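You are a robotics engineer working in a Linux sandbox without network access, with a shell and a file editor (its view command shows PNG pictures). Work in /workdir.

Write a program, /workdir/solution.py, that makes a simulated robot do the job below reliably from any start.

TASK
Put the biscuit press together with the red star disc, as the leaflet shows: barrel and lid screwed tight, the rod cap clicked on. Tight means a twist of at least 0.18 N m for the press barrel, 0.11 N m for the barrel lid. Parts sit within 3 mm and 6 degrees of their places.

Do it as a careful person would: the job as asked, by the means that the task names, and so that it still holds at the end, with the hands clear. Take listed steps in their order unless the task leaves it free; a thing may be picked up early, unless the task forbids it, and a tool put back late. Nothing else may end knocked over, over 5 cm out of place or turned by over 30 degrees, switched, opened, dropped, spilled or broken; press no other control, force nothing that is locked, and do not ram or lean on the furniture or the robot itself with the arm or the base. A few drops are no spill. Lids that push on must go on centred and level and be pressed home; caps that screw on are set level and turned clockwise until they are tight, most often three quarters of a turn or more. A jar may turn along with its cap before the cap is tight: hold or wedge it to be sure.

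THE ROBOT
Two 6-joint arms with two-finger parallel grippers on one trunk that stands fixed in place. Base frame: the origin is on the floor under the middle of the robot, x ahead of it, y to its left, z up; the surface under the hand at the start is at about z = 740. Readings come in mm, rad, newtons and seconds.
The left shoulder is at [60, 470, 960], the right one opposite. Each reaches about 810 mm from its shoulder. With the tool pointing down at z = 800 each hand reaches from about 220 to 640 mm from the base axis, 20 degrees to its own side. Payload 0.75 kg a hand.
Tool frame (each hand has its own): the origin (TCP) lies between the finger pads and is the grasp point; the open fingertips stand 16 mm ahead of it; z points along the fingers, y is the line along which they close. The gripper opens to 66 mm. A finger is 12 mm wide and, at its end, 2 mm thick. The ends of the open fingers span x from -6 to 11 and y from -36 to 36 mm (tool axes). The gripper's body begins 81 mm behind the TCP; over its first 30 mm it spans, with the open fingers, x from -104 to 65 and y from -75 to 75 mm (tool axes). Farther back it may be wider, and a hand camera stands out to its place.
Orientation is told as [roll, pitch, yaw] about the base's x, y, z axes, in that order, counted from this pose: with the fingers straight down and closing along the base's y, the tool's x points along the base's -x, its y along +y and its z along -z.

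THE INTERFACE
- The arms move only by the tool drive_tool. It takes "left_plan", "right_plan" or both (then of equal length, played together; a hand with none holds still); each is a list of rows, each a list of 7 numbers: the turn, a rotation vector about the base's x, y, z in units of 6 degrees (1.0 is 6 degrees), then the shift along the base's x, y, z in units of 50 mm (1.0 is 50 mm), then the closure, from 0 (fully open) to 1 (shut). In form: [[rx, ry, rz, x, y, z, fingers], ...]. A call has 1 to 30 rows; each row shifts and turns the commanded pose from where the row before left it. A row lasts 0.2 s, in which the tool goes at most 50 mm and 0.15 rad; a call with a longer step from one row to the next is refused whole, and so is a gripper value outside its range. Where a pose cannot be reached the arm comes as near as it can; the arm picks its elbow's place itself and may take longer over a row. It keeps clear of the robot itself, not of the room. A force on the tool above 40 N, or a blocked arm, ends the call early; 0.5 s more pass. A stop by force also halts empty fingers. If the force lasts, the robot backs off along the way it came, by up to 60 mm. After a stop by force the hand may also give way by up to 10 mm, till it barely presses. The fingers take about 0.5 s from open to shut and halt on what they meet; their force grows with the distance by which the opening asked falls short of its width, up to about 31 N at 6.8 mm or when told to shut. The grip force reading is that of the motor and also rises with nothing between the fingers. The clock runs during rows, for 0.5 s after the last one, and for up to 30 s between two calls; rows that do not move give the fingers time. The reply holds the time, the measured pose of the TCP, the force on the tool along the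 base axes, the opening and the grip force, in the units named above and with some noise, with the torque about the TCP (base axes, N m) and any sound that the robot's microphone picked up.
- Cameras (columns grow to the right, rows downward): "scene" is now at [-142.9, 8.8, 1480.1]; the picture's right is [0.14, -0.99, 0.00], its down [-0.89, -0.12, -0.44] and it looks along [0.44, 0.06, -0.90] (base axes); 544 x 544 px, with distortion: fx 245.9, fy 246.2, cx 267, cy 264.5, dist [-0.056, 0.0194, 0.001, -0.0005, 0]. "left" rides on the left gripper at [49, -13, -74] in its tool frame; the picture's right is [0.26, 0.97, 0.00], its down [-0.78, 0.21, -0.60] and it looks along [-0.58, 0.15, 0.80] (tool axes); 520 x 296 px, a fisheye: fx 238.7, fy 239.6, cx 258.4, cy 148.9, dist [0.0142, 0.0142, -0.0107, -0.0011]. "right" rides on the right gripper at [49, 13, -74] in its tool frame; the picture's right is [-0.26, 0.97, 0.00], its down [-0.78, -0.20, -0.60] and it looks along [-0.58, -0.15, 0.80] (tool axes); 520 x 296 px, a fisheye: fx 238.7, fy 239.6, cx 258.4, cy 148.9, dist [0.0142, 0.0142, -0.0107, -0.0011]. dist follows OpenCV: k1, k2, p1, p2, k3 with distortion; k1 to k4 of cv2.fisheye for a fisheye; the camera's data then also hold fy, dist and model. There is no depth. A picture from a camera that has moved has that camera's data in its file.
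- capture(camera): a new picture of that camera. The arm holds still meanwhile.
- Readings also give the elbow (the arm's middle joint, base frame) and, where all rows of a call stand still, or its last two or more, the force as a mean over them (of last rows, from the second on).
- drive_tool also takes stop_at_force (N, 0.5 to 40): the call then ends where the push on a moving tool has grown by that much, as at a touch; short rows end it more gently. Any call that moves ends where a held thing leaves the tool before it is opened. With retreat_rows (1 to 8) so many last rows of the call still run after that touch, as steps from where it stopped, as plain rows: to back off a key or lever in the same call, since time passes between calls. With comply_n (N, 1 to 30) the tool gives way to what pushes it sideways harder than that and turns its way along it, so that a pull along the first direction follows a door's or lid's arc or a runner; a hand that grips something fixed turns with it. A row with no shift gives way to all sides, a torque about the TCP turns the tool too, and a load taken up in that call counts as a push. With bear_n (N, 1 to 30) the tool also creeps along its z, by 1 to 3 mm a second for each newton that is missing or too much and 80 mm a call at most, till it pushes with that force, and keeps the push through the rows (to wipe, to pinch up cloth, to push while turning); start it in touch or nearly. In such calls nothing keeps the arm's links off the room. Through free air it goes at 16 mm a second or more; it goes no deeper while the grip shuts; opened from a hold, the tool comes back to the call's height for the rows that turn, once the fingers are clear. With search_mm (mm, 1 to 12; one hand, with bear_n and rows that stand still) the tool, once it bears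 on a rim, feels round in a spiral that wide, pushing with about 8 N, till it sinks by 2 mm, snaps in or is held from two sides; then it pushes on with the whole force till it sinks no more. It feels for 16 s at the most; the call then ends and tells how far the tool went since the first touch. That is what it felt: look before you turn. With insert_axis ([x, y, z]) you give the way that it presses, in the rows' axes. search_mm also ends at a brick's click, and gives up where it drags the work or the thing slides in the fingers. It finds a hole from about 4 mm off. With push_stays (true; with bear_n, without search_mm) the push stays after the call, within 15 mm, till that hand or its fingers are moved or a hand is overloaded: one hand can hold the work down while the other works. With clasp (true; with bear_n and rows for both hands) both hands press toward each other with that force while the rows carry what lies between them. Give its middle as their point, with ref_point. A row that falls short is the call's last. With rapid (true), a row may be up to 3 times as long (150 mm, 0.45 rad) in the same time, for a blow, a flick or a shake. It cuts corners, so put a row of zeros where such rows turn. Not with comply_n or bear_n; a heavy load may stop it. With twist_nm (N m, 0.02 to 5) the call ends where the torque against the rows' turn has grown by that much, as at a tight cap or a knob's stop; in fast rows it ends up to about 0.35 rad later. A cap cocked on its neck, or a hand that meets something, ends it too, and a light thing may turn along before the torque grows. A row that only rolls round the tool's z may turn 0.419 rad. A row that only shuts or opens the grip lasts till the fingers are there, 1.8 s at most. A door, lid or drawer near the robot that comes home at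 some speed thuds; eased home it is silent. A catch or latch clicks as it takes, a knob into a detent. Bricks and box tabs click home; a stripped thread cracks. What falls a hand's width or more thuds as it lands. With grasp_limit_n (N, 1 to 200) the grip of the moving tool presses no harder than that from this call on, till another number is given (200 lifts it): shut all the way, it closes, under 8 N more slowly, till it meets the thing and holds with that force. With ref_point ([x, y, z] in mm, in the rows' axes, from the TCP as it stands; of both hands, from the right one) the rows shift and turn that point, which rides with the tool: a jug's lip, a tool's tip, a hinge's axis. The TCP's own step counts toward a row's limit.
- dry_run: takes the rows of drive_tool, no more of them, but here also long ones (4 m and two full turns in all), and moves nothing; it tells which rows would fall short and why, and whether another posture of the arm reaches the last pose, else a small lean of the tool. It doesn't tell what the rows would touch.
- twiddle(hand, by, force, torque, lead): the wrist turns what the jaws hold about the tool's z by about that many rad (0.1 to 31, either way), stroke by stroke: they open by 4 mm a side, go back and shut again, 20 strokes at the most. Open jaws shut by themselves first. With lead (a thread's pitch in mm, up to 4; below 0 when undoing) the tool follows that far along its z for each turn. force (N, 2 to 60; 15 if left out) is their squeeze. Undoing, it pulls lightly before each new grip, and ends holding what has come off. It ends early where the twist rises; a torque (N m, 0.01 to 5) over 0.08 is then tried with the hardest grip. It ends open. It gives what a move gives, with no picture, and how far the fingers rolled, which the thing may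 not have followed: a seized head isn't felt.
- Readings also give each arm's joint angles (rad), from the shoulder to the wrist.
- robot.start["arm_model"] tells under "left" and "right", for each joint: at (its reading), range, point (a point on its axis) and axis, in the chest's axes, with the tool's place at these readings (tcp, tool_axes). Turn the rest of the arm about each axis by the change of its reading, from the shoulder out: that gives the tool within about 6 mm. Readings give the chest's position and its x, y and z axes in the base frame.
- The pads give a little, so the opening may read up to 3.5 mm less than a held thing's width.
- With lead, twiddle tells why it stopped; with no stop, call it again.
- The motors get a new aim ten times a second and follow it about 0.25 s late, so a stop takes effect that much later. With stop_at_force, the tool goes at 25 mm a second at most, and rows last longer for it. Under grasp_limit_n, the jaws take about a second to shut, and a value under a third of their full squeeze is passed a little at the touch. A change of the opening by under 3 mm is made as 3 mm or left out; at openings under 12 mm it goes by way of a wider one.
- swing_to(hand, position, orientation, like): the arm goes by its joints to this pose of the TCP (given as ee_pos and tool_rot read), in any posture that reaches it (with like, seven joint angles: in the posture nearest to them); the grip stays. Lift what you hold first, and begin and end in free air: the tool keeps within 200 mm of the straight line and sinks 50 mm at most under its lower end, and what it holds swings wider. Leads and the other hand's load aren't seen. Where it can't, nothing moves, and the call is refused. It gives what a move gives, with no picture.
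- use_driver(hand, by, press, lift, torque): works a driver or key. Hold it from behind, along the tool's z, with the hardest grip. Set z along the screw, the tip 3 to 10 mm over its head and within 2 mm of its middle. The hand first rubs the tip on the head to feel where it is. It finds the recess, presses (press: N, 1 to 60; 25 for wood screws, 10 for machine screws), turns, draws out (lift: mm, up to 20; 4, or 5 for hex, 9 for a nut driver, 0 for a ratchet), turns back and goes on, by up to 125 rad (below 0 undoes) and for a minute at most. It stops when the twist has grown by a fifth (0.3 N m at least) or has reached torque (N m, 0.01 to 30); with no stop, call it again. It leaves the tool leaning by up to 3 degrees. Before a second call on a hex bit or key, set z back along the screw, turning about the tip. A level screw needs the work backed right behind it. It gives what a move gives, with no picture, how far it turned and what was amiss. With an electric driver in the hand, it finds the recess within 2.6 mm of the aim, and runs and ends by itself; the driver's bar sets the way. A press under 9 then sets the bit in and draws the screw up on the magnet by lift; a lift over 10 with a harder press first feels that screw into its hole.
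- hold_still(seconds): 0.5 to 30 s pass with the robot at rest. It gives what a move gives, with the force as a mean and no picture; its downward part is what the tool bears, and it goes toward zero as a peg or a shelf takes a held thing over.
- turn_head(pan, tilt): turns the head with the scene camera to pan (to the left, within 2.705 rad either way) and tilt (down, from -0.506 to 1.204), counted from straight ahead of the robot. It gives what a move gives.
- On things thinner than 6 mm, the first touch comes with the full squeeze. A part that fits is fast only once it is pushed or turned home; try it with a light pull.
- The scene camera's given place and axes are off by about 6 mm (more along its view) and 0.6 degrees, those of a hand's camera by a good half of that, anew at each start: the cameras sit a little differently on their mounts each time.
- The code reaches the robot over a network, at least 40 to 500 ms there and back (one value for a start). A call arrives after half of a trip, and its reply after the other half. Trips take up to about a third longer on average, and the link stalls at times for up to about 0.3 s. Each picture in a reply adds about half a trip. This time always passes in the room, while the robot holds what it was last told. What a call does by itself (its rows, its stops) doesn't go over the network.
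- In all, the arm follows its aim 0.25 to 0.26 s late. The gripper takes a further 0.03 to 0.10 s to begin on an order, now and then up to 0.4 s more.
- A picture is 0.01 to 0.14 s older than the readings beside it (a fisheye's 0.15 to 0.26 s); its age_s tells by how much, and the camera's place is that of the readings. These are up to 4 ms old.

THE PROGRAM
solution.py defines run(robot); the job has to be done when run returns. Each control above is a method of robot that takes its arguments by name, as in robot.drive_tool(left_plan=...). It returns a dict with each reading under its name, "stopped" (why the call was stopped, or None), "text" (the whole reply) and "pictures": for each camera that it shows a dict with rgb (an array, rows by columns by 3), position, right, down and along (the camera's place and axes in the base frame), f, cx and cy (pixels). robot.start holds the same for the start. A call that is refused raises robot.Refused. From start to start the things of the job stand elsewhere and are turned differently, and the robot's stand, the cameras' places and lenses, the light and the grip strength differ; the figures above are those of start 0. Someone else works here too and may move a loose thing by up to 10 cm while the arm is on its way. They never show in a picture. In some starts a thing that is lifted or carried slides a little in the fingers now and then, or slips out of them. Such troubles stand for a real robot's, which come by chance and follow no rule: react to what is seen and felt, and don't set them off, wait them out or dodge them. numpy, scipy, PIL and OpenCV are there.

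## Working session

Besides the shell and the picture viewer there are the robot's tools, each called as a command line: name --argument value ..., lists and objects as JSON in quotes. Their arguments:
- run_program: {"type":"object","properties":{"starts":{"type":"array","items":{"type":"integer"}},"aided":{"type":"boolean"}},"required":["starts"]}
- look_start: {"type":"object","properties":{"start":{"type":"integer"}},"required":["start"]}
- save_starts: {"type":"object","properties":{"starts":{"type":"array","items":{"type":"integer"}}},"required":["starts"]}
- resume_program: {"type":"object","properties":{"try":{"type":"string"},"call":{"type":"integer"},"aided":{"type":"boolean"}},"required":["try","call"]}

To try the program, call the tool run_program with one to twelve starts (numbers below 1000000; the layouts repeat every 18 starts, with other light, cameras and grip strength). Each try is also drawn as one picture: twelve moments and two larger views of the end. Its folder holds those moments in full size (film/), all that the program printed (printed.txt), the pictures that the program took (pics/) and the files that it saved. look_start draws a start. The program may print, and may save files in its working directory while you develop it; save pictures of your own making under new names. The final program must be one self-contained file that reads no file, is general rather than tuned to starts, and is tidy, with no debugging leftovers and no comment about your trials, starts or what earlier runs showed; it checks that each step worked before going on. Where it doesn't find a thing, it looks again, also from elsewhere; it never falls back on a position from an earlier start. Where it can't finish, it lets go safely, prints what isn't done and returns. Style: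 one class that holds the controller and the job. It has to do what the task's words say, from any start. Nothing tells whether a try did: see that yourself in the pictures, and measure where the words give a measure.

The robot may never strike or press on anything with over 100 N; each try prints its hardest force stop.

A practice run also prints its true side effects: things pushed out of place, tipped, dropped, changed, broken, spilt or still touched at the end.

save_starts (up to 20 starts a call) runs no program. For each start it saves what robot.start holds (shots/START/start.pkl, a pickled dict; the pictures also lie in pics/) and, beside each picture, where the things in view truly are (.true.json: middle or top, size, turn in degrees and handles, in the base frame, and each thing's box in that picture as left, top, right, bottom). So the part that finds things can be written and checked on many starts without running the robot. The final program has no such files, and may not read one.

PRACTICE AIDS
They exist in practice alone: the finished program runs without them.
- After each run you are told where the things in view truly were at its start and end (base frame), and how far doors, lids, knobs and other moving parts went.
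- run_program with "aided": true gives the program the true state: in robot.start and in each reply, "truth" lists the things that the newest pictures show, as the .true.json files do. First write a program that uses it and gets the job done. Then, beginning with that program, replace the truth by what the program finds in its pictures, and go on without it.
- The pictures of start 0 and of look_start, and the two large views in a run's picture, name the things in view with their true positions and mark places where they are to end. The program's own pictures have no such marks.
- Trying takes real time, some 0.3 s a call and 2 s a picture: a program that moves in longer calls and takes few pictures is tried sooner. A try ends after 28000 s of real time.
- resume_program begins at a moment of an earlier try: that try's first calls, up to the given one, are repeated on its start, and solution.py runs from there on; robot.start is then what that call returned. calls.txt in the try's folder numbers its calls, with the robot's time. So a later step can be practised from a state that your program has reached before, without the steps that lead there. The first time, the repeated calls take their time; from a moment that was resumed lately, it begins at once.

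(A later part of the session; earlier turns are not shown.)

```bash
cd /workdir && cat src/c_est.py src/c_find.py
```

```text
class PressAssembler:
    """The controller and the job.

    A Kalman filter holds the joints' zero errors, the cameras' mounts and the pose of every part.
    It is fed by fitting the parts' outlines to the edges in the hand cameras' pictures.
    """

    def __init__(self, robot):
        self.robot = robot
        self.random = np.random.default_rng(1)
        self.covariance = np.zeros((0, 0))
        self.arms, self.bodies = {}, {}
        self.fixtures, self.bare_table, self.open_ground, self.table_colours = [], None, True, {}
        for hand, side in zip(HANDS, (-1, 1)):
            start = robot.start
            self.arms[hand] = Record(
                shoulder=np.add(start["arm_model"][hand]["point"][1], start["chest position"]),
                signs=np.array([side, 1, 1, side, 1, side]), q=None, aim=None, bias=SAG.copy(),
                closure=0.0, error=np.zeros(12), at=self.add_states(np.r_[ZERO_ERROR, JOINT_DRIFT]))
            self.put(hand + " camera", hand, CAMERA_MOUNTS[hand], [3.5] * 3 + [0.3 * DEG] * 3)
        self.read(robot.start)
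        for arm in self.arms.values():
            arm.aim = arm.q

    # ---- Estimation

    def add_states(self, spread):
        first = len(self.covariance)
        self.covariance = np.pad(self.covariance, (0, len(spread)))
        self.covariance[first:, first:] = np.diag(np.square(spread))
        return slice(first, first + len(spread))

    def put(self, name, parent, local, spread):
        """Forgets what was known of a body and sets it at a pose in its parent's frame."""
        at = self.bodies[name].at if name in self.bodies else self.add_states(np.zeros(6))
        self.covariance[at] = self.covariance[:, at] = 0
        self.bodies[name] = Record(parent=parent, local=local, at=at, evidence=0, play=1.0, views={})
        self.loosen(name, spread)

    def loosen(self, name, spread):
        at = self.bodies[name].at
        self.covariance[at, at] += np.diag(np.square(spread))

    def frame(self, name):
        """A frame's pose in the base frame, and its twist for a change of each state."""
        twists = np.zeros((6, len(self.covariance)))
        if name is None:
            return np.eye(4), twists
        if name in HANDS:
            arm = self.arms[name]
            q = arm.q + arm.error[:6] + arm.error[6:]
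            twists[:, arm.at] = np.tile(joint_twists(arm.shoulder, q), 2)
            return forward(arm.shoulder, q), twists
        body = self.bodies[name]
        parent, twists = self.frame(body.parent)
        twists[:, body.at] += adjoint(parent @ body.local)
        return parent @ body.local, twists

    def where(self, name):
        return self.frame(name)[0]

    def relative(self, name, reference):
        """A body's pose seen from another frame, and how each state shifts and turns it."""
        (body, body_twists), (origin, origin_twists) = self.frame(name), self.frame(reference)
        return inverse(origin) @ body, adjoint(inverse(body)) @ (body_twists - origin_twists)

    def attach(self, name, parent):
        """Lets a body ride on another frame from now on."""
        body = self.bodies[name]
        body.local, sensitivity = self.relative(name, parent)
        change = np.eye(len(self.covariance))
        change[body.at] = sensitivity
        self.covariance = change @ self.covariance @ change.T
        body.parent = parent

    def correct(self, name, reference, measured, information):
        """Fuses a measurement of a body's pose in a reference frame."""
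        total = np.zeros(len(self.covariance))
        for _ in range(3):
            expected, sensitivity = self.relative(name, reference)
            spread = self.covariance @ sensitivity.T
            gain = spread @ np.linalg.solve(np.eye(6) + information @ sensitivity @ spread, information)
            step = gain @ (difference(expected, measured) + sensitivity @ total) - total
            total += step
            for arm in self.arms.values():
                arm.error += step[arm.at]
            for body in self.bodies.values():
                body.local = body.local @ nudge(step[body.at])
        self.covariance -= gain @ spread.T
        self.covariance = (self.covariance + self.covariance.T) / 2

    def read(self, reply):
        """Takes in a reply's readings; the finer tool pose sharpens the coarse joint angles."""
        self.reply = reply
        for hand, arm in self.arms.items():
            q = np.delete(reply[hand + "_joint angles"], 2) * arm.signs
            tool = pose(Rotation.from_euler("xyz", reply[hand + "_tool_rot"]).as_matrix() @ TOOL_DOWN,
                        reply[hand + "_ee_pos"])
            q = self.refine_joints(hand, q, tool)
            if arm.q is not None:
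                keep = np.ones(len(self.covariance))
                keep[arm.at][6:] = np.exp(-max(np.abs(q - arm.q).max() - 0.003, 0) / 1.2)
                arm.error *= keep[arm.at]
                self.covariance *= np.outer(keep, keep)
                self.covariance[arm.at, arm.at][6:, 6:] += np.diag(JOINT_DRIFT**2 * (1 - keep[arm.at][6:]**2))
            arm.q, arm.width = q, reply[hand + "_width"]

    def refine_joints(self, hand, q, tool):
        shoulder = self.arms[hand].shoulder
        near = forward(shoulder, q)
        weights = np.array([1, 1, 1, 250, 250, 250])
        rates = weights[:, None] * (adjoint(inverse(near)) @ joint_twists(shoulder, q))
        gap = weights * difference(near, tool)
        return q + np.linalg.solve(rates.T @ rates + 2e3 * np.eye(6), rates.T @ gap)

    # ---- Vision

    def take_picture(self, hand, shot=None):
        picture = develop(shot or self.robot.capture(camera=hand)["pictures"][hand])
        arm = self.arms[hand]
        arm.q = self.refine_joints(hand, arm.q, picture.given @ inverse(CAMERA_MOUNTS[hand]))
        picture.hand, picture.camera = hand, hand + " camera"
        return picture

    def blockers(self, name, reference, hand=None):
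        """The parts and the hands' pieces that may hide a part, in a reference frame."""
        origin = inverse(self.where(reference))
        parts = [(PROFILES[other], inverse(origin @ self.where(other)))
                 for other in self.bodies if other in PROFILES and other != name]
        pieces = []
        for side, arm in self.arms.items():
            own = hand_pieces(arm.width)[:2 if side == hand else None]
            pieces += [(carry(origin @ self.where(side), corners), 1.2 if side == hand else 2.5)
                       for corners in own]
        return parts, pieces

    def model_edges(self, picture, name, seen, blockers):
        """The visible edge points of a body at pose `seen`: pixels, normals and pixel rates."""
        if name in HANDS:
            ends = FINGER_EDGES + (0, self.arms[name].width / 2, 0)
            ends = np.concatenate([ends, ends * (1, -1, 1)])
            points = np.linspace(ends[:, 0], ends[:, 1], 40)[1:-1].reshape(-1, 3)
            tangents = np.tile(unit(ends[:, 1] - ends[:, 0]), (38, 1))
        else:
            eye = inverse(seen)[:3, 3]
            distance = np.linalg.norm(eye - UP * HEIGHT[name] / 2)
            points, tangents, outward = outline(PROFILES[name], eye, 2 * distance / picture.f)
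            clear = ~behind_part(PROFILES[name], points + 0.2 * outward, eye)
            points, tangents = points[clear], tangents[clear]
            lifted = carry(seen, points + 0.3 * outward[clear])
            hidden = np.zeros(len(points), bool)
            for profile, into in blockers[0]:
                hidden |= behind_part(profile, carry(into, lifted), into[:3, 3])
            for corners, margin in blockers[1]:
                hidden |= behind_piece(corners, lifted, np.zeros(3), margin)
            points, tangents = points[~hidden], tangents[~hidden]
        pixels = project(picture, carry(seen, points))
        inside = in_picture(picture, pixels)
        points, tangents, pixels = points[inside], tangents[inside], pixels[inside]
        rates = np.stack([project(picture, carry(seen, points + 0.05 * axis)) - pixels
                          for axis in np.eye(3)], -1) / 0.05
        normals = unit((rates @ tangents[..., None])[..., 0])[:, ::-1] * (-1, 1)
        return pixels, normals, np.concatenate([rates, np.cross(points[:, None], rates)], -1)

    def search(self, picture, edges, covariance):
        """The few likely pose changes that lay the model's edges best on the picture's."""
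        some = self.random.permutation(len(edges[0]))[:150]
        pixels, normals, rates = (values[some] for values in edges)
        variances, axes = np.linalg.eigh(covariance)
        basis = axes * np.sqrt(np.maximum(variances, 0))
        rates = rates @ basis
        across = (normals[..., None] * rates).sum(1)
        local = np.linalg.cholesky(np.linalg.inv(across.T @ across / len(across) + 2 * np.eye(6)))
        layer = np.round(np.arctan2(normals[:, 1], normals[:, 0]) * 12 / np.pi).astype(int) % 12

        def merit(trials, level):
            maps = picture.maps[level]
            u, v = (np.clip(pixels[:, i] + trials @ rates[:, i].T + 0.5, 0, maps.shape[2 - i] - 1).astype(int)
                    for i in (0, 1))
            return maps[layer, v, u].mean(-1) - 0.004 * (trials**2).sum(-1)

        trials = 1.1 * self.random.normal(size=(4000, 6))
        trials[0] = 0
        trials = trials[np.argsort(-merit(trials, 0))[:30]]
        for level, size in ((0, 1.2), (0, 0.8), (0, 0.6), (1, 0.6), (1, 0.4), (1, 0.3)):
            near = trials[:, None] + size * self.random.normal(size=(len(trials), 30, 6)) @ local.T
            near[:, 0] = trials
            merits = merit(near, level)
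            trials = near[np.arange(len(near)), merits.argmax(1)]
        chosen = []
        for trial in trials[np.argsort(-merits.max(1))]:
            if all(np.abs(across @ (trial - other)).max() > 1.5 for other in chosen):
                chosen.append(trial)
        return [basis @ trial for trial in chosen[:3]]

    def match(self, picture, name, expected, covariance):
        """Fits a body to the picture near its expected pose; None if too little of it can show."""
        picture = red_only(picture) if name == "disc" else picture
        blockers = self.blockers(name, picture.camera, picture.hand)
        edges = self.model_edges(picture, name, expected, blockers)
        if len(edges[0]) < 15:
            return None
        prior = np.linalg.inv(covariance)
        fits = []
        for change in self.search(picture, edges, covariance):
            seen = expected @ nudge(change)
            for reach in (3, 2, 2):
                pixels, normals, rates = self.model_edges(picture, name, seen, blockers)
                if len(pixels) < 15:
                    break
                rates = (normals[..., None] * rates).sum(1)
                offsets, weights = edge_candidates(picture, pixels, normals, reach)
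                pull, step = prior @ difference(seen, expected), np.zeros(6)
                for noise in np.geomspace(reach / 2.5, 0.5, 6):
                    votes = weights * np.exp(-((offsets - (rates @ step)[:, None]) / noise)**2 / 2)
                    trust = (votes.sum(1) + 0.15) * noise**2
                    information = (rates.T * votes.sum(1) / trust) @ rates
                    step = np.linalg.solve(information + prior,
                                           rates.T @ ((votes * offsets).sum(1) / trust) + pull)
                seen = seen @ nudge(step)
            else:
                away = difference(expected, seen)
                score = votes.max(1).sum() / (len(votes) + 8)
                fits.append(Record(pose=seen, information=information, score=score, count=len(votes), pixels=pixels,
                                   merit=score - 0.004 * away @ prior @ away))
        return max(fits, key=lambda fit: fit.merit, default=None)

    def calibrate_mount(self, picture):
        """Finds the camera's place on its hand from the open fingers' edges."""
        expected, sensitivity = self.relative(picture.hand, picture.camera)
        floor = np.diag([0.25] * 3 + [0.2 * DEG] * 3)**2
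        fit = self.match(picture, picture.hand, expected, sensitivity @ self.covariance @ sensitivity.T + floor)
        if fit and fit.score > 0.5:
            self.correct(picture.hand, picture.camera, fit.pose, with_noise(fit.information, floor))
        return fit

    def track(self, picture, name):
        """Fits a part where it is thought to be, and farther off only if it fits clearly better there."""
        body = self.bodies[name]
        expected, sensitivity = self.relative(name, picture.camera)
        doubt = sensitivity @ self.covariance @ sensitivity.T
        view = self.same_view(picture, name, expected)
        best, best_merit = None, -np.inf
        for size, handicap in ((0.3, 0), (1.2, 0.05), (4, 0.1)):
            fit = self.match(picture, name, expected, doubt + stray(name, size, body.play))
            if fit and fit.merit - handicap > best_merit:
                best, best_merit = fit, fit.merit - handicap
            if best is None or best.score > (0.88 * view.score if view else 0.55):
                break
        self.last_fit = best
        return best

    def same_view(self, picture, name, seen):
        """The last view of a part by this camera, if it was from about the same place."""
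        view, eye = self.bodies[name].views.get(picture.hand), inverse(seen)[:3, 3]
        return view if view and np.linalg.norm(eye - view.eye) < 0.1 * np.linalg.norm(eye) else None

    def observe(self, picture, name):
        """Updates a part from a picture. False if it should show but doesn't, None if it can't show."""
        fit = self.track(picture, name)
        if fit and fit.score > LEAST_SCORE and self.fuse(picture, name, fit):
            return True
        return False if fit and fit.count > 60 else None

    def fuse(self, picture, name, fit):
        """Takes in a fit, unless it can't be right. One that comes as a surprise means that the part has strayed.

        A fit's errors stay the same as long as the viewpoint does, so they are states of the filter too.
        """
        body, image = self.bodies[name], f"{name} in the {picture.camera}"
        middle = adjoint(shift(z=HEIGHT[name] / 2))
        eye = inverse(fit.pose)[:3, 3]
        sight = eye - UP * HEIGHT[name] / 2
        pixel = np.linalg.norm(sight) / picture.f
        noise = np.diag([0.2 * pixel] * 3 + [0.005 + 0.5 * pixel / max(RADIUS[name], HEIGHT[name] / 2)] * 3)**2
        noise[:3, :3] += np.outer(sight, sight) * (0.003 + 0.4 * pixel / max(RADIUS[name], 10))**2
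        noise = middle @ noise @ middle.T + 2 * np.linalg.inv(fit.information + np.linalg.inv(stray(name, 2)))
        if not self.same_view(picture, name, fit.pose):
            self.put(image, name, np.eye(4), np.zeros(6))
            self.covariance[self.bodies[image].at, self.bodies[image].at] = noise
            body.views[picture.hand] = Record(eye=eye, score=fit.score)
        view = body.views[picture.hand]
        view.score += 0.5 * (fit.score - view.score)
        information = with_noise(fit.information, 0.15 * noise)
        expected, sensitivity = self.relative(image, picture.camera)
        away, before = difference(expected, fit.pose), self.covariance.copy()
        mover = "ring" if body.parent == "ring" and body.play < 0.5 else name
        for size in (0.3, 0.8, 2, 5, 12):
            surprise = away @ with_noise(information, sensitivity @ self.covariance @ sensitivity.T) @ away
            fit.surprise = getattr(fit, 'surprise', surprise)
            if surprise < 25:
                self.correct(image, picture.camera, fit.pose, information)
                return True
            at = self.bodies[mover].at
            self.covariance[at, at] += stray(mover, size, self.bodies[mover].play)
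        self.covariance = before
        return False

    # ---- Finding

    def map_table(self):
        """Finds the leaflet and the room that is free on the table in the scene camera's picture."""
        picture = develop(self.robot.capture(camera="scene")["pictures"]["scene"])
        pixels = project(picture, carry(inverse(picture.given), GROUND))
        classes = colour_classes(picture, table_colour(picture))
        self.bare_table = blur(sample(classes["table"], pixels), 4) > 0.5
        paper = sample(classes["white"], pixels)
        grid = np.stack(np.meshgrid(*[np.arange(-260, 261, CELL)] * 2, [0], indexing="ij"), -1)[:, :, 0]
        best = (0.5, None)
        for yaw in np.arange(-30, 31, 2) * DEG:
            depth, side, _ = np.moveaxis(grid @ turn(yaw * UP), -1, 0)
            low, side = (depth > 0) & (depth < 40), np.abs(side)
            zones = [(1.0, low & (side < 205)), (-0.7, (depth < 0) & (depth > -20) & (side < 205)),
                     (0.3, low & (side > 180) & (side < 210)), (-0.6, low & (side > 215) & (side < 245))]
            merit = cv2.filter2D(paper, -1, sum(weight * zone / zone.sum() for weight, zone in zones),
                                 borderType=cv2.BORDER_CONSTANT)
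            foot = GROUND.reshape(-1, 3)[merit.argmax()]
            best = max(best, (merit.max(), pose(turn(yaw * UP), foot)), key=lambda option: option[0])
        if best[1] is not None:
            depth, side, _ = np.moveaxis(carry(inverse(best[1]), GROUND), -1, 0)
            self.open_ground = (depth < 30) | (np.abs(side) > 200)
            face = np.linspace(*np.linspace(LEAFLET[:2], LEAFLET[2:4], 36).swapaxes(0, 1), 24).reshape(-1, 3)
            self.fixtures = [carry(best[1] @ shift(x=x), face) for x in (-8, 30, 70)]

    def unclaimed(self, picture, name):
        """The mask of the pixels that show neither a hand nor another part."""
        pieces = [corners for corners, _ in self.blockers(name, picture.camera, picture.hand)[1]]
        for other in (self.bodies.keys() & PROFILES.keys()) - {name}:
            pieces += part_pieces(other, self.relative(other, picture.camera)[0])
        return 1 - grown(cover(picture, pieces), 1)

    def candidates(self, picture, free, name):
        """Points on the sight lines to the patches that may be a part's mark, the likeliest first."""
        mark, classes, points = MARKS[name], picture.classes, GROUND + 18 * UP
        pixels = project(picture, carry(inverse(self.where(picture.camera)), points))
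        colour, radius, around = mark.colour, mark.radius, classes["table"] + classes["wood"]
        if name == "grip":
            colour, radius, around = "hole", 4, 0.45 * classes["wood"]
        patch, around = (sample(plan * free.astype(np.float32), pixels, cv2.BORDER_CONSTANT)
                         for plan in (classes[colour], around))
        response = blur(patch, 0.55 * radius) - blur(patch, 1.3 * radius)
        response *= ramp(blur(around, 2 * radius), 0.15, 0.4) * self.open_ground * in_picture(picture, pixels)
        peaks = (response > 0.08) & (response == cv2.dilate(response, np.ones((9, 9))))
        return points[peaks][np.argsort(-response[peaks])[:4]]

    def evidence(self, picture, free, name, fit):
        """How well a fit and the picture explain each other; nothing if the colours are wrong."""
        if fit is None or fit.merit < 0.35:
            return 0
        mark, classes = MARKS[name], picture.classes
        patch = cover(picture, [carry(fit.pose, drum(mark.radius, mark.low, mark.high))]) > 0
        whole = cover(picture, part_pieces(name, fit.pose))
        around = grown(whole, 5) > grown(whole, 2)
        own, ground = classes[mark.colour], classes["table"] + classes["wood"]
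        inside = in_picture(picture, project(picture, carry(fit.pose, SKINS[name]))).mean()
        if (inside < 0.8 or free[whole > 0].mean() < 0.75 or ground[around].mean() < 0.33
                or (own * free)[patch].mean() < (0.28 if name == "barrel" else 0.55)
                or name == "cap" and own[around].mean() > 0.25):
            return 0
        drawn = np.zeros_like(whole)
        drawn[tuple(fit.pixels.round().astype(int).T[::-1])] = 1
        edges = picture.edges * grown(whole, 2) * free
        explained = (edges * grown(drawn, 1)).sum() / edges.sum()
        upright = (self.where(picture.camera) @ fit.pose)[2, 2] > np.cos(10 * DEG)
        return (fit.merit + 0.04 * upright) * fit.count / (fit.count + 30) * (0.4 + explained)

    def detect(self, picture, name, least=LEAST_EVIDENCE):
        """Looks all over a picture for a part that lies loose, in any way that it may lie."""
        mark, camera, free = MARKS[name], self.where(picture.camera), self.unclaimed(picture, name)
        height = mark.high if name == "grip" else (mark.low + mark.high) / 2
        pivot = adjoint(shift(z=height))
        spread = pivot @ np.diag([5] * 3 + [(3 if len(mark.tilts) == 1 else 8) * DEG] * 2 + [1e-3])**2 @ pivot.T
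        best = None
        for point in self.candidates(picture, free, name):
            ray = unit(point - camera[:3, 3])
            for axis in resting_axes(mark.tilts):
                guess = pose(align(UP, axis)) @ shift(z=-height)
                rise = BOARD_Z - carry(guess, SKINS[name])[:, 2].min() - camera[2, 3]
                guess = shift(*(camera[:3, 3] + ray * rise / ray[2])) @ guess
                along = np.r_[ray @ guess[:3, :3], 0, 0, 0]
                fit = self.match(picture, name, inverse(camera) @ guess, spread + 12**2 * np.outer(along, along))
                evidence = self.evidence(picture, free, name, fit)
                if evidence > least:
                    best, least = fit, evidence
            if best and least > SURE_EVIDENCE:
                break
        self.last_fit = best
        if best:
            self.enter(picture, name, best)
            self.bodies[name].evidence = least
        return best is not None

    def enter(self, picture, name, fit):
        """Takes in a part that was detected, afresh unless it lies as it was thought to."""
        found = self.where(picture.camera) @ fit.pose
        if name in self.bodies and self.bodies[name].parent is None:
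            known = self.where(name)
            if np.linalg.norm((found - known)[:3, 3]) < 40 and angle(found[:3, 2], known[:3, 2]) < 12 * DEG:
                spin = pose(align(known[:3, 2], found[:3, 2]) @ known[:3, :3], found[:3, 3])
                change = adjoint(inverse(found) @ spin)
                fit.pose, fit.information = fit.pose @ inverse(found) @ spin, change.T @ fit.information @ change
                return self.fuse(picture, name, fit)
        self.put(name, None, found, [60] * 3 + [30 * DEG] * 2 + [1e-3])
        self.fuse(picture, name, fit)
        self.settle(name)

    def scan(self, hand, names):
        """Checks the named parts in a new picture, and looks for better places for those in doubt."""
        picture = self.take_picture(hand)
        if hand not in self.table_colours:
            self.table_colours[hand] = table_colour(picture)
        picture.classes = colour_classes(picture, self.table_colours[hand])
        for name in [name for name in names if name in self.bodies]:
            fit = self.track(picture, name)
            evidence = self.evidence(picture, self.unclaimed(picture, name), name, fit)
            if evidence > LEAST_EVIDENCE:
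                self.fuse(picture, name, fit)
                self.bodies[name].evidence = max(evidence, self.bodies[name].evidence) + 0.05
        for name in names:
            evidence = self.bodies[name].evidence if name in self.bodies else 0
            if evidence < SURE_EVIDENCE:
                self.detect(picture, name, max(evidence, LEAST_EVIDENCE))
        return picture

    def settle(self, name):
        """Tells the filter that a part rests on the table or a board; the ring and the rod stand upright."""
        part = self.where(name)
        floor, doubt = {"ring": (TABLE_Z, 1), "racked rod": (BOARD_Z, 1)}.get(name, (BOARD_Z + 5 * ("disc" in name), 5))
        resting = shift(z=floor - carry(part, SKINS[name])[:, 2].min()) @ part
        row = np.r_[part[2, :3], 0, 0, 0] / doubt
        information = np.outer(row, row)
        if len(MARKS[name].tilts) == 1 and part[2, 2] > np.cos(12 * DEG):
            resting = pose(align(part[:3, 2], UP) @ part[:3, :3], (*part[:2, 3], floor))
            information[3:5, 3:5] += np.eye(2) / (0.4 * doubt * DEG)**2
        self.correct(name, None, resting, information)

    def overviews(self):
        """Brings the hands in turn to poses from which they overlook the table."""
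        for x, y, lean in SURVEY:
            for hand in HANDS:
                side = np.sign(self.arms[hand].shoulder[1])
                tool = pose(turn([0, -lean * DEG, 0]) @ TOOL_DOWN, (x, y * side, 1000))
                q, cost = self.rate_poses(hand, tool[None, None], OPEN, self.obstacles(hand, other_arm=False))
                if np.isfinite(cost[0]) and not self.riders(hand):
                    self.make_room(hand, tool[:3, 3])
                    self.set_fingers(hand, OPEN)
                    self.travel(hand, q[0])
                    yield hand

    def survey(self):
        """Calibrates the cameras, maps the table and finds every part."""
        for hand in HANDS:
            self.calibrate_mount(self.take_picture(hand, self.robot.start["pictures"][hand]))
            self.swing_by_robot(hand, self.home(hand))
        self.map_table()
        for count, hand in enumerate(self.overviews()):
            self.scan(hand, MARKS)
            if count >= 3 and all(name in self.bodies for name in MARKS):
                break
        if "racked rod" in self.bodies:
            self.bodies["rod"] = self.bodies.pop("racked rod")
            self.put("socket", "rod", np.eye(4), [0.3] * 3 + [0.5 * DEG] * 2 + [1e-3])

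    def views_of(self, point):
        """Brings the hands in turn to look at the place round a point, and then at the whole table."""
        hand = min(HANDS, key=lambda side: np.linalg.norm(self.where(side)[:3, 3] - point))
        if not self.riders(hand):
            self.make_room(hand, point)
            toward = unit((self.arms[hand].shoulder - point) * (1, 1, 0))
            for aside in (0, 50 * DEG, -50 * DEG):
                if self.watch(hand, point, (290, 330), (0, 12, 24), (turn(aside * UP) @ toward)[:2]):
                    yield hand
        yield from self.overviews()

    def find(self, name):
        """Looks again for a part that isn't where it was thought to be."""
        last = carry(self.where(name), UP[None] * HEIGHT[name] / 2)[0] if name in self.bodies else None
        self.bodies.pop(name, None)
        sightings = 0
        for hand in self.overviews() if last is None else self.views_of(np.r_[last[:2], BOARD_Z]):
            self.scan(hand, [name])
            sightings += name in self.bodies
            if sightings > 2 or sightings and self.bodies[name].evidence > 0.42:
                return
        if not sightings:
            raise Setback(f"the {name} can't be found")

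    def free_spot(self, radius, cost, ignore=()):
        """The spot of least cost among those with bare table all round."""
        bare = self.bare_table.copy()
        for name in self.bodies.keys() & PROFILES.keys():
            middle = carry(self.where(name), UP[None] * HEIGHT[name] / 2)[0]
            reach = np.linalg.norm((GROUND - middle)[..., :2], axis=-1) - np.hypot(RADIUS[name], HEIGHT[name] / 2)
            bare = bare | (reach < 35) & (self.bare_table.any()) if name in ignore else bare & (reach > 0)
        room = CELL * cv2.distanceTransform(np.pad(bare, 1).astype(np.uint8), cv2.DIST_L2, 5)[1:-1, 1:-1]
        cost = cost + 3 * np.maximum(radius + 30 - room, 0) + 20 * np.maximum(radius + 12 - room, 0)
        return GROUND.reshape(-1, 3)[cost.argmin()]
```

```bash
cd /workdir && cat src/d_motion.py src/e_plan.py
```

```text
    # ---- Motion

    def send(self, hand, rows):
        for first in range(0, len(rows), 30):
            self.read(self.robot.drive_tool(**{hand + "_plan": rows[first:first + 30]}))
            if self.reply["stopped"]:
                break
        return self.reply["stopped"]

    def aim_along(self, hand, aims):
        """Moves the joints' aims through the given ones, a row for each."""
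        arm = self.arms[hand]
        poses = forward(arm.shoulder, np.array([arm.aim, *aims]))
        rows = []
        for a, b in zip(poses, poses[1:]):
            spin, step = turn_vector(b[:3, :3] @ a[:3, :3].T), b[:3, 3] - a[:3, 3]
            count = int(max(np.linalg.norm(spin) / 0.145, np.linalg.norm(step) / 48)) + 1
            rows += [[*(spin / (6 * DEG * count)).tolist(), *(step / (50 * count)).tolist(), arm.closure]] * count
        stopped = self.send(hand, rows)
        arm.aim = arm.q + arm.bias if stopped else aims[-1]
        return stopped

    def drive(self, hand, path, touching=False, load=0.0):
        """Leads the joints along a path of readings, aiming ahead by what their friction takes up.

        In free air the aim returns to the middle of the dead band at the end, so the arm can't creep.
        """
        arm = self.arms[hand]
        path = np.vstack([arm.q, path])
        bands = dead_band(arm.shoulder, path)
        leads = [np.clip(arm.aim - arm.q - arm.bias, -bands[0], bands[0])]
        for step, band in zip(np.diff(path, axis=0), bands[1:]):
            leads.append(np.where(np.abs(step) > 2e-4, np.sign(step) * band, leads[-1]))
        aims = list(path + arm.bias + np.array([leads[1], *leads[1:]]) + load)
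        aims += [aims[-1]] * 2 + [aims[-1] if touching else path[-1] + arm.bias]
        stopped = self.aim_along(hand, aims)
        if not stopped and not touching:
            lag = aims[-2] - arm.q
            moved = (np.abs(arm.q - path[0]) > 2e-3) & ((arm.q - path[0]) * leads[-1] > 0)
            bias = lag - np.where(moved, leads[-1], np.clip(lag - arm.bias, -bands[-1], bands[-1]))
            gain = np.where(moved & (np.abs(path[-1] - path[0]).max() < 0.15), 0.4, 1)
            bias = arm.bias + gain * (bias - arm.bias)
            arm.bias = np.clip(bias, SAG - 0.035, SAG + 0.035)
            arm.aim = arm.aim + arm.bias - bias
        return stopped

    def relax(self, hand):
        """Takes the load off a hand that presses on something."""
        arm = self.arms[hand]
        self.aim_along(hand, np.linspace(arm.aim, arm.q + arm.bias, 4)[1:])

    def rates(self, hand, point):
        """3 x 6: how a point that rides with the tool moves for a turn of each joint."""
        return (adjoint(shift(*-point)) @ self.frame(hand)[1][:, self.arms[hand].at][:, :6])[:3]

    def share(self, hand, point):
        """How far each joint's aim must lead it for a push of one newton straight down at a point."""
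        return -self.rates(hand, point)[2] * 1e-3 / STIFFNESS

    def push(self, hand):
        return self.reply[hand + "_ft_force"][2]

    def press(self, hand, point, force, lowest):
        """Presses straight down at a point, each joint by its share, until the tool sinks to a height."""
        arm = self.arms[hand]
        share = self.share(hand, point)
        for _ in range(12):
            missing = force - self.push(hand)
            if missing < 0.1 * force or self.where(hand)[2, 3] < lowest:
                break
            aim = arm.aim + share * min(missing, 10 if self.push(hand) < 18 else 5)
            if self.aim_along(hand, [(arm.aim + aim) / 2] + [aim] * 4):
                break

    def postures(self, hand, tools):
        """The joint readings (..., 2, 6) that bring the tool to true poses, and how well they suit."""
        arm = self.arms[hand]
        true = solve_arm(arm.shoulder, tools)
        q = true - arm.error[:6]
        wrist = tools[..., :3, 3] - HAND_LENGTH * tools[..., :3, 2] - arm.shoulder
        span = np.linalg.norm(wrist, axis=-1)[..., None]
        room = np.minimum(q - JOINT_LOW, JOINT_HIGH - q).min(-1)
        bend = np.abs(true[..., 4])
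        cost = (np.maximum(span - 550, 0) / 25)**2 + (np.maximum(0.5 - bend, 0) / 0.15)**2
        cost += (np.maximum(0.35 - room, 0) / 0.2)**2 + 0.25 * np.maximum(np.abs(q[..., 3]) - 1, 0)**2
        cramped = np.linalg.norm(wrist[..., :2], axis=-1)[..., None] < 170
        return q, np.where((span > 597) | (room < 0.06) | (bend < 0.12) | cramped, np.inf, cost)

    def nearest_posture(self, hand, tool, near):
        both = self.postures(hand, tool)[0]
        both += 2 * np.pi * np.round((near - both) / (2 * np.pi))
        return both[np.abs(both - near).sum(1).argmin()]

    def line(self, hand, target, speed=10.0, touching=False, load=0.0):
        """Moves the tool straight to a true pose, by `speed` mm a row."""
        arm, start = self.arms[hand], self.where(hand)
        gap = difference(start, target)
        count = int(max(np.linalg.norm(gap[:3]), 100 * np.linalg.norm(gap[3:])) / speed) + 1
        path = [arm.q]
        for share in np.arange(1, count + 1) / count:
            path.append(self.nearest_posture(hand, start @ nudge(share * gap), path[-1] + arm.error[6:])
                        - arm.error[6:])
        return self.drive(hand, np.clip(path[1:], JOINT_LOW, JOINT_HIGH), touching, load)

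    def trim(self, hand, target, point, tolerance):
        """Takes out what is left between tool and target at a point of the tool, by few joints."""
        arm = self.arms[hand]
        weights = np.array([1, 1, 0.4, 25, 25, 8])
        for _ in range(8):
            tool, twists = self.frame(hand)
            here, there = carry(tool, point[None])[0], carry(target, point[None])[0]
            gap = weights * np.r_[there - here, turn_vector(target[:3, :3] @ tool[:3, :3].T)]
            if np.linalg.norm(gap[:2]) < tolerance and np.linalg.norm(gap[2:]) < tolerance + 0.5:
                return
            rates = weights[:, None] * (adjoint(shift(*-here)) @ twists[:, arm.at][:, :6])
            for joints in ([3, 4], [0, 3, 4, 5], [0, 1, 3, 4, 5], [0, 2, 3, 4, 5], list(range(6))):
                step = np.zeros(6)
                step[joints] = np.linalg.lstsq(rates[:, joints], gap, rcond=None)[0]
                left = gap - rates @ step
                if np.linalg.norm(left[:2]) < tolerance / 2 and np.linalg.norm(left[2:]) < tolerance + 0.3:
                    break
            step *= np.abs(step) > 7e-4
            self.drive(hand, np.clip(arm.q + step * min(1, 0.1 / (np.abs(step).max() + 1e-9)),
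                                     JOINT_LOW, JOINT_HIGH))

    def swing(self, hand, q):
        """Goes by the joints; the robot's own swing takes the wrist through its straight posture."""
        arm = self.arms[hand]
        path = np.linspace(arm.q, q, int(np.abs(q - arm.q).max() / 0.06) + 2)[1:]
        straight = np.flatnonzero(np.abs(path[:, 4]) < 0.15)
        if len(straight):
            if straight[0]:
                self.drive(hand, path[:straight[0]])
            last = min(straight[-1] + 1, len(path) - 1)
            for i in [*range(straight[0] + 6, last, 6), last]:
                self.swing_by_robot(hand, path[i])
            path = path[last:]
        return self.drive(hand, path)

    def swing_by_robot(self, hand, q):
        arm = self.arms[hand]
        q = q + arm.bias
        tool = forward(arm.shoulder, q)
        orientation = Rotation.from_matrix(tool[:3, :3] @ TOOL_DOWN).as_euler("xyz")
        self.read(self.robot.swing_to(hand=hand, position=tool[:3, 3].tolist(), orientation=orientation.tolist(),
                                      like=np.insert(q * arm.signs, 2, 0).tolist()))
        arm.aim = q

    def set_fingers(self, hand, width):
        arm, closure = self.arms[hand], float(np.clip(1 - width / OPEN, 0, 1))
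        if closure != arm.closure:
            arm.closure = closure
            self.send(hand, [[0.0] * 6 + [closure]] * 3)

    # ---- Planning

    def obstacles(self, hand, ignore=(), other_arm=True, drop=0.0):
        """Points on everything that a hand has to keep clear of; the other hand is about to go down by `drop`."""
        points = [carry(self.where(name), SKINS[name]) for name, body in self.bodies.items()
                  if name in SKINS and name not in ignore and body.parent != hand]
        points += self.fixtures + [np.linspace((PLATE_X, -600, PLATE_Z), (PLATE_X, 600, PLATE_Z), 120)]
        if other_arm:
            arm = self.arms[OTHER[hand]]
            for corners in hand_pieces(arm.width):
                edges = np.linspace(corners[:, None], corners[None], 5).reshape(-1, 3)
                edges = carry(self.where(OTHER[hand]), np.unique(edges.round(), axis=0))
                points += [edges - UP * depth for depth in np.linspace(0, drop, 1 + int(np.ceil(drop / 35)))]
            elbow, wrist, _, _ = links(arm.shoulder, arm.q)
            points += [np.linspace(elbow, wrist, 10) + 45 * way for way in np.vstack([np.eye(3), -np.eye(3)])]
        return np.vstack(points)

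    def clearance(self, tools, width, points, load=None, floor=BOARD_Z):
        """The least gap at each tool pose; the hand's body has to keep 10 mm more than the fingers."""
        pieces = hand_pieces(width) + ([] if load is None else [load])
        gaps = np.full(len(tools), 60.0)
        for i, corners in enumerate(pieces):
            extra = 10 if 2 <= i < 2 + len(HAND_BOXES) else 0
            placed = carry(tools, corners)
            gaps = np.minimum(gaps, placed[..., 2].min(1) - (BOARD_Z if extra else floor) - extra)
            gaps = np.minimum(gaps, np.maximum(placed[..., 0] - PLATE_X, placed[..., 2] - PLATE_Z).min(1) - 10)
            planes = np.unique(ConvexHull(corners).equations.round(3), axis=0).astype(np.float32)
            for k in np.flatnonzero(gaps > -5):
                near = points[((points > placed[k].min(0) - 40) & (points < placed[k].max(0) + 40)).all(1)]
                if len(near):
                    local = (near - tools[k, :3, 3]) @ tools[k, :3, :3]
                    gaps[k] = min(gaps[k], (local @ planes[:, :3].T + planes[:, 3]).max(1).min() - extra)
        return gaps

    def load(self, hand):
        for name in self.riders(hand):
            return carry(self.bodies[name].local, drum(RADIUS[name], 0, HEIGHT[name]))

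    def home(self, hand):
        side = np.sign(self.arms[hand].shoulder[1])
        return np.array([-side * 0.5, -0.55, 2.1, 0.0, 1.45, 0.0])

    def route(self, hand, goal):
        """The postures on a way to a goal that is clear of everything known, or None."""
        arm = self.arms[hand]
        points, load = self.obstacles(hand), self.load(hand)

        def gaps(path):
            return self.clearance(forward(arm.shoulder, path + arm.error[:6]), arm.width, points, load)

        def raised(q, rise):
            tool = forward(arm.shoulder, q + arm.error[:6])
            inward = unit((arm.shoulder - tool[:3, 3]) * (1, 1, 0))
            lifted = self.nearest_posture(hand, shift(*(rise * (UP + 0.35 * inward))) @ tool, q)
            return np.clip(lifted, JOINT_LOW, JOINT_HIGH)

        routes = [[]] + [route for rise in (40, 90, 150) for route in (
            [raised(arm.q, rise)], [raised(goal, rise)], [raised(arm.q, rise), raised(goal, rise)])]
        for _ in range(40):
            middle = raised(arm.q + (goal - arm.q) * self.random.random(6), 80)
            middle[:3] += (self.home(hand) - middle)[:3] * self.random.random(3)
            routes.append([raised(arm.q, 60 * self.random.random()), middle,
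                           raised(goal, 60 * self.random.random())])
        ends = gaps(np.array([arm.q, goal]))
        best = (-np.inf, None)
        for route in routes:
            stops = [arm.q, *route, goal]
            path = np.vstack([np.linspace(a, b, int(np.abs((b - a) * (3, 3, 3, 1.5, 1.5, 1)).max() / 0.12) + 2)
                              for a, b in zip(stops, stops[1:])])
            tips = forward(arm.shoulder, path)[:, :3, 3]
            needed = np.minimum(np.min([ends[i] - 1 + 0.15 * np.linalg.norm(tips - tips[-i], axis=1)
                                        for i in (0, 1)], axis=0), 20)
            best = max(best, ((gaps(path) - needed).min(), stops[1:]), key=lambda option: option[0])
            if best[0] > 0:
                break
        return best[1] if best[0] > -10 else None

    def follow(self, hand, route):
        if route is None:
            raise Setback(f"there is no clear way for the {hand} hand")
        for q in route:
            if self.swing(hand, q):
                raise Setback(f"the {hand} arm was stopped on its way")

    def travel(self, hand, goal):
        self.follow(hand, self.route(hand, goal))

    def park(self, hand):
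        if np.abs(self.arms[hand].q - self.home(hand))[:3].max() > 0.1:
            self.travel(hand, np.r_[self.home(hand)[:5], np.clip(self.arms[hand].q[5], -0.5, 0.5)])

    def rate_poses(self, hand, stages, width, points, floor=BOARD_Z):
        """Costs of short moves, each given as its tool poses (stage, move, 4, 4), and their first postures."""
        q, cost = self.postures(hand, stages)
        cost = cost.max(0) + np.where(np.abs(np.diff(q, axis=0)).max((0, 3), initial=0) > 1.2, np.inf, 0)
        cost += 0.1 * np.abs(q[0] - self.arms[hand].q)[..., 3:].sum(-1)
        q, cost = q[0, np.arange(len(cost)), cost.argmin(1)], cost.min(1)
        for tools in stages[::-1]:
            live = np.flatnonzero(np.isfinite(cost))
            gaps = self.clearance(tools[live], width, points, floor=floor)
            cost[live] += np.where(gaps < 0, np.inf, 4 * np.exp(-np.abs(gaps) / 4)) / len(stages)
        return q, cost

    def watch(self, hand, target, distances=(135, 165, 200, 250), leans=(10, 22, 34, 46, 58), heading=None, drop=0.0):
        """Brings a hand's camera to look slantwise at a point, past the other hand; False if it can't."""
        arm = self.arms[hand]
        way, lean, distance = (grid.ravel() for grid in np.meshgrid(
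            np.arange(0, 360, 12) * DEG, np.array(leans) * DEG, distances))
        camera = self.bodies[hand + " camera"].local[:3, 3]
        sight = unit([-0.45, -camera[1] / 110, 0.89])
        rotation = turn(way[:, None] * UP) @ TOOL_DOWN @ turn(lean[:, None] * (0, -1, 0))
        tools = pose(rotation, target) @ pose(position=-camera - distance[:, None] * sight)
        eyes = carry(tools, camera[None])[:, 0]
        q, cost = self.rate_poses(hand, tools[None], OPEN + 24, self.obstacles(hand, drop=drop))
        cost += (distance / 110)**2 + ((lean - np.mean(leans) * DEG) / (25 * DEG))**2
        cost += 20 * (eyes[:, 0] < PLATE_X + 10)
        cost += 2 * angle((eyes - target)[:, :2], (arm.shoulder - target)[:2] if heading is None else heading)**2
        for corners in hand_pieces(self.arms[OTHER[hand]].width)[2:]:
            cost += 20 * behind_piece(carry(self.where(OTHER[hand]), corners), eyes, target, 8)
        self.set_fingers(hand, OPEN)
        for _ in range(4):
            best = cost.argmin()
            route = self.route(hand, q[best]) if np.isfinite(cost[best]) else None
            if route is not None:
                self.follow(hand, route)
                return True
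            cost[np.linalg.norm(eyes - eyes[best], axis=1) < 50] = np.inf
        return False
```

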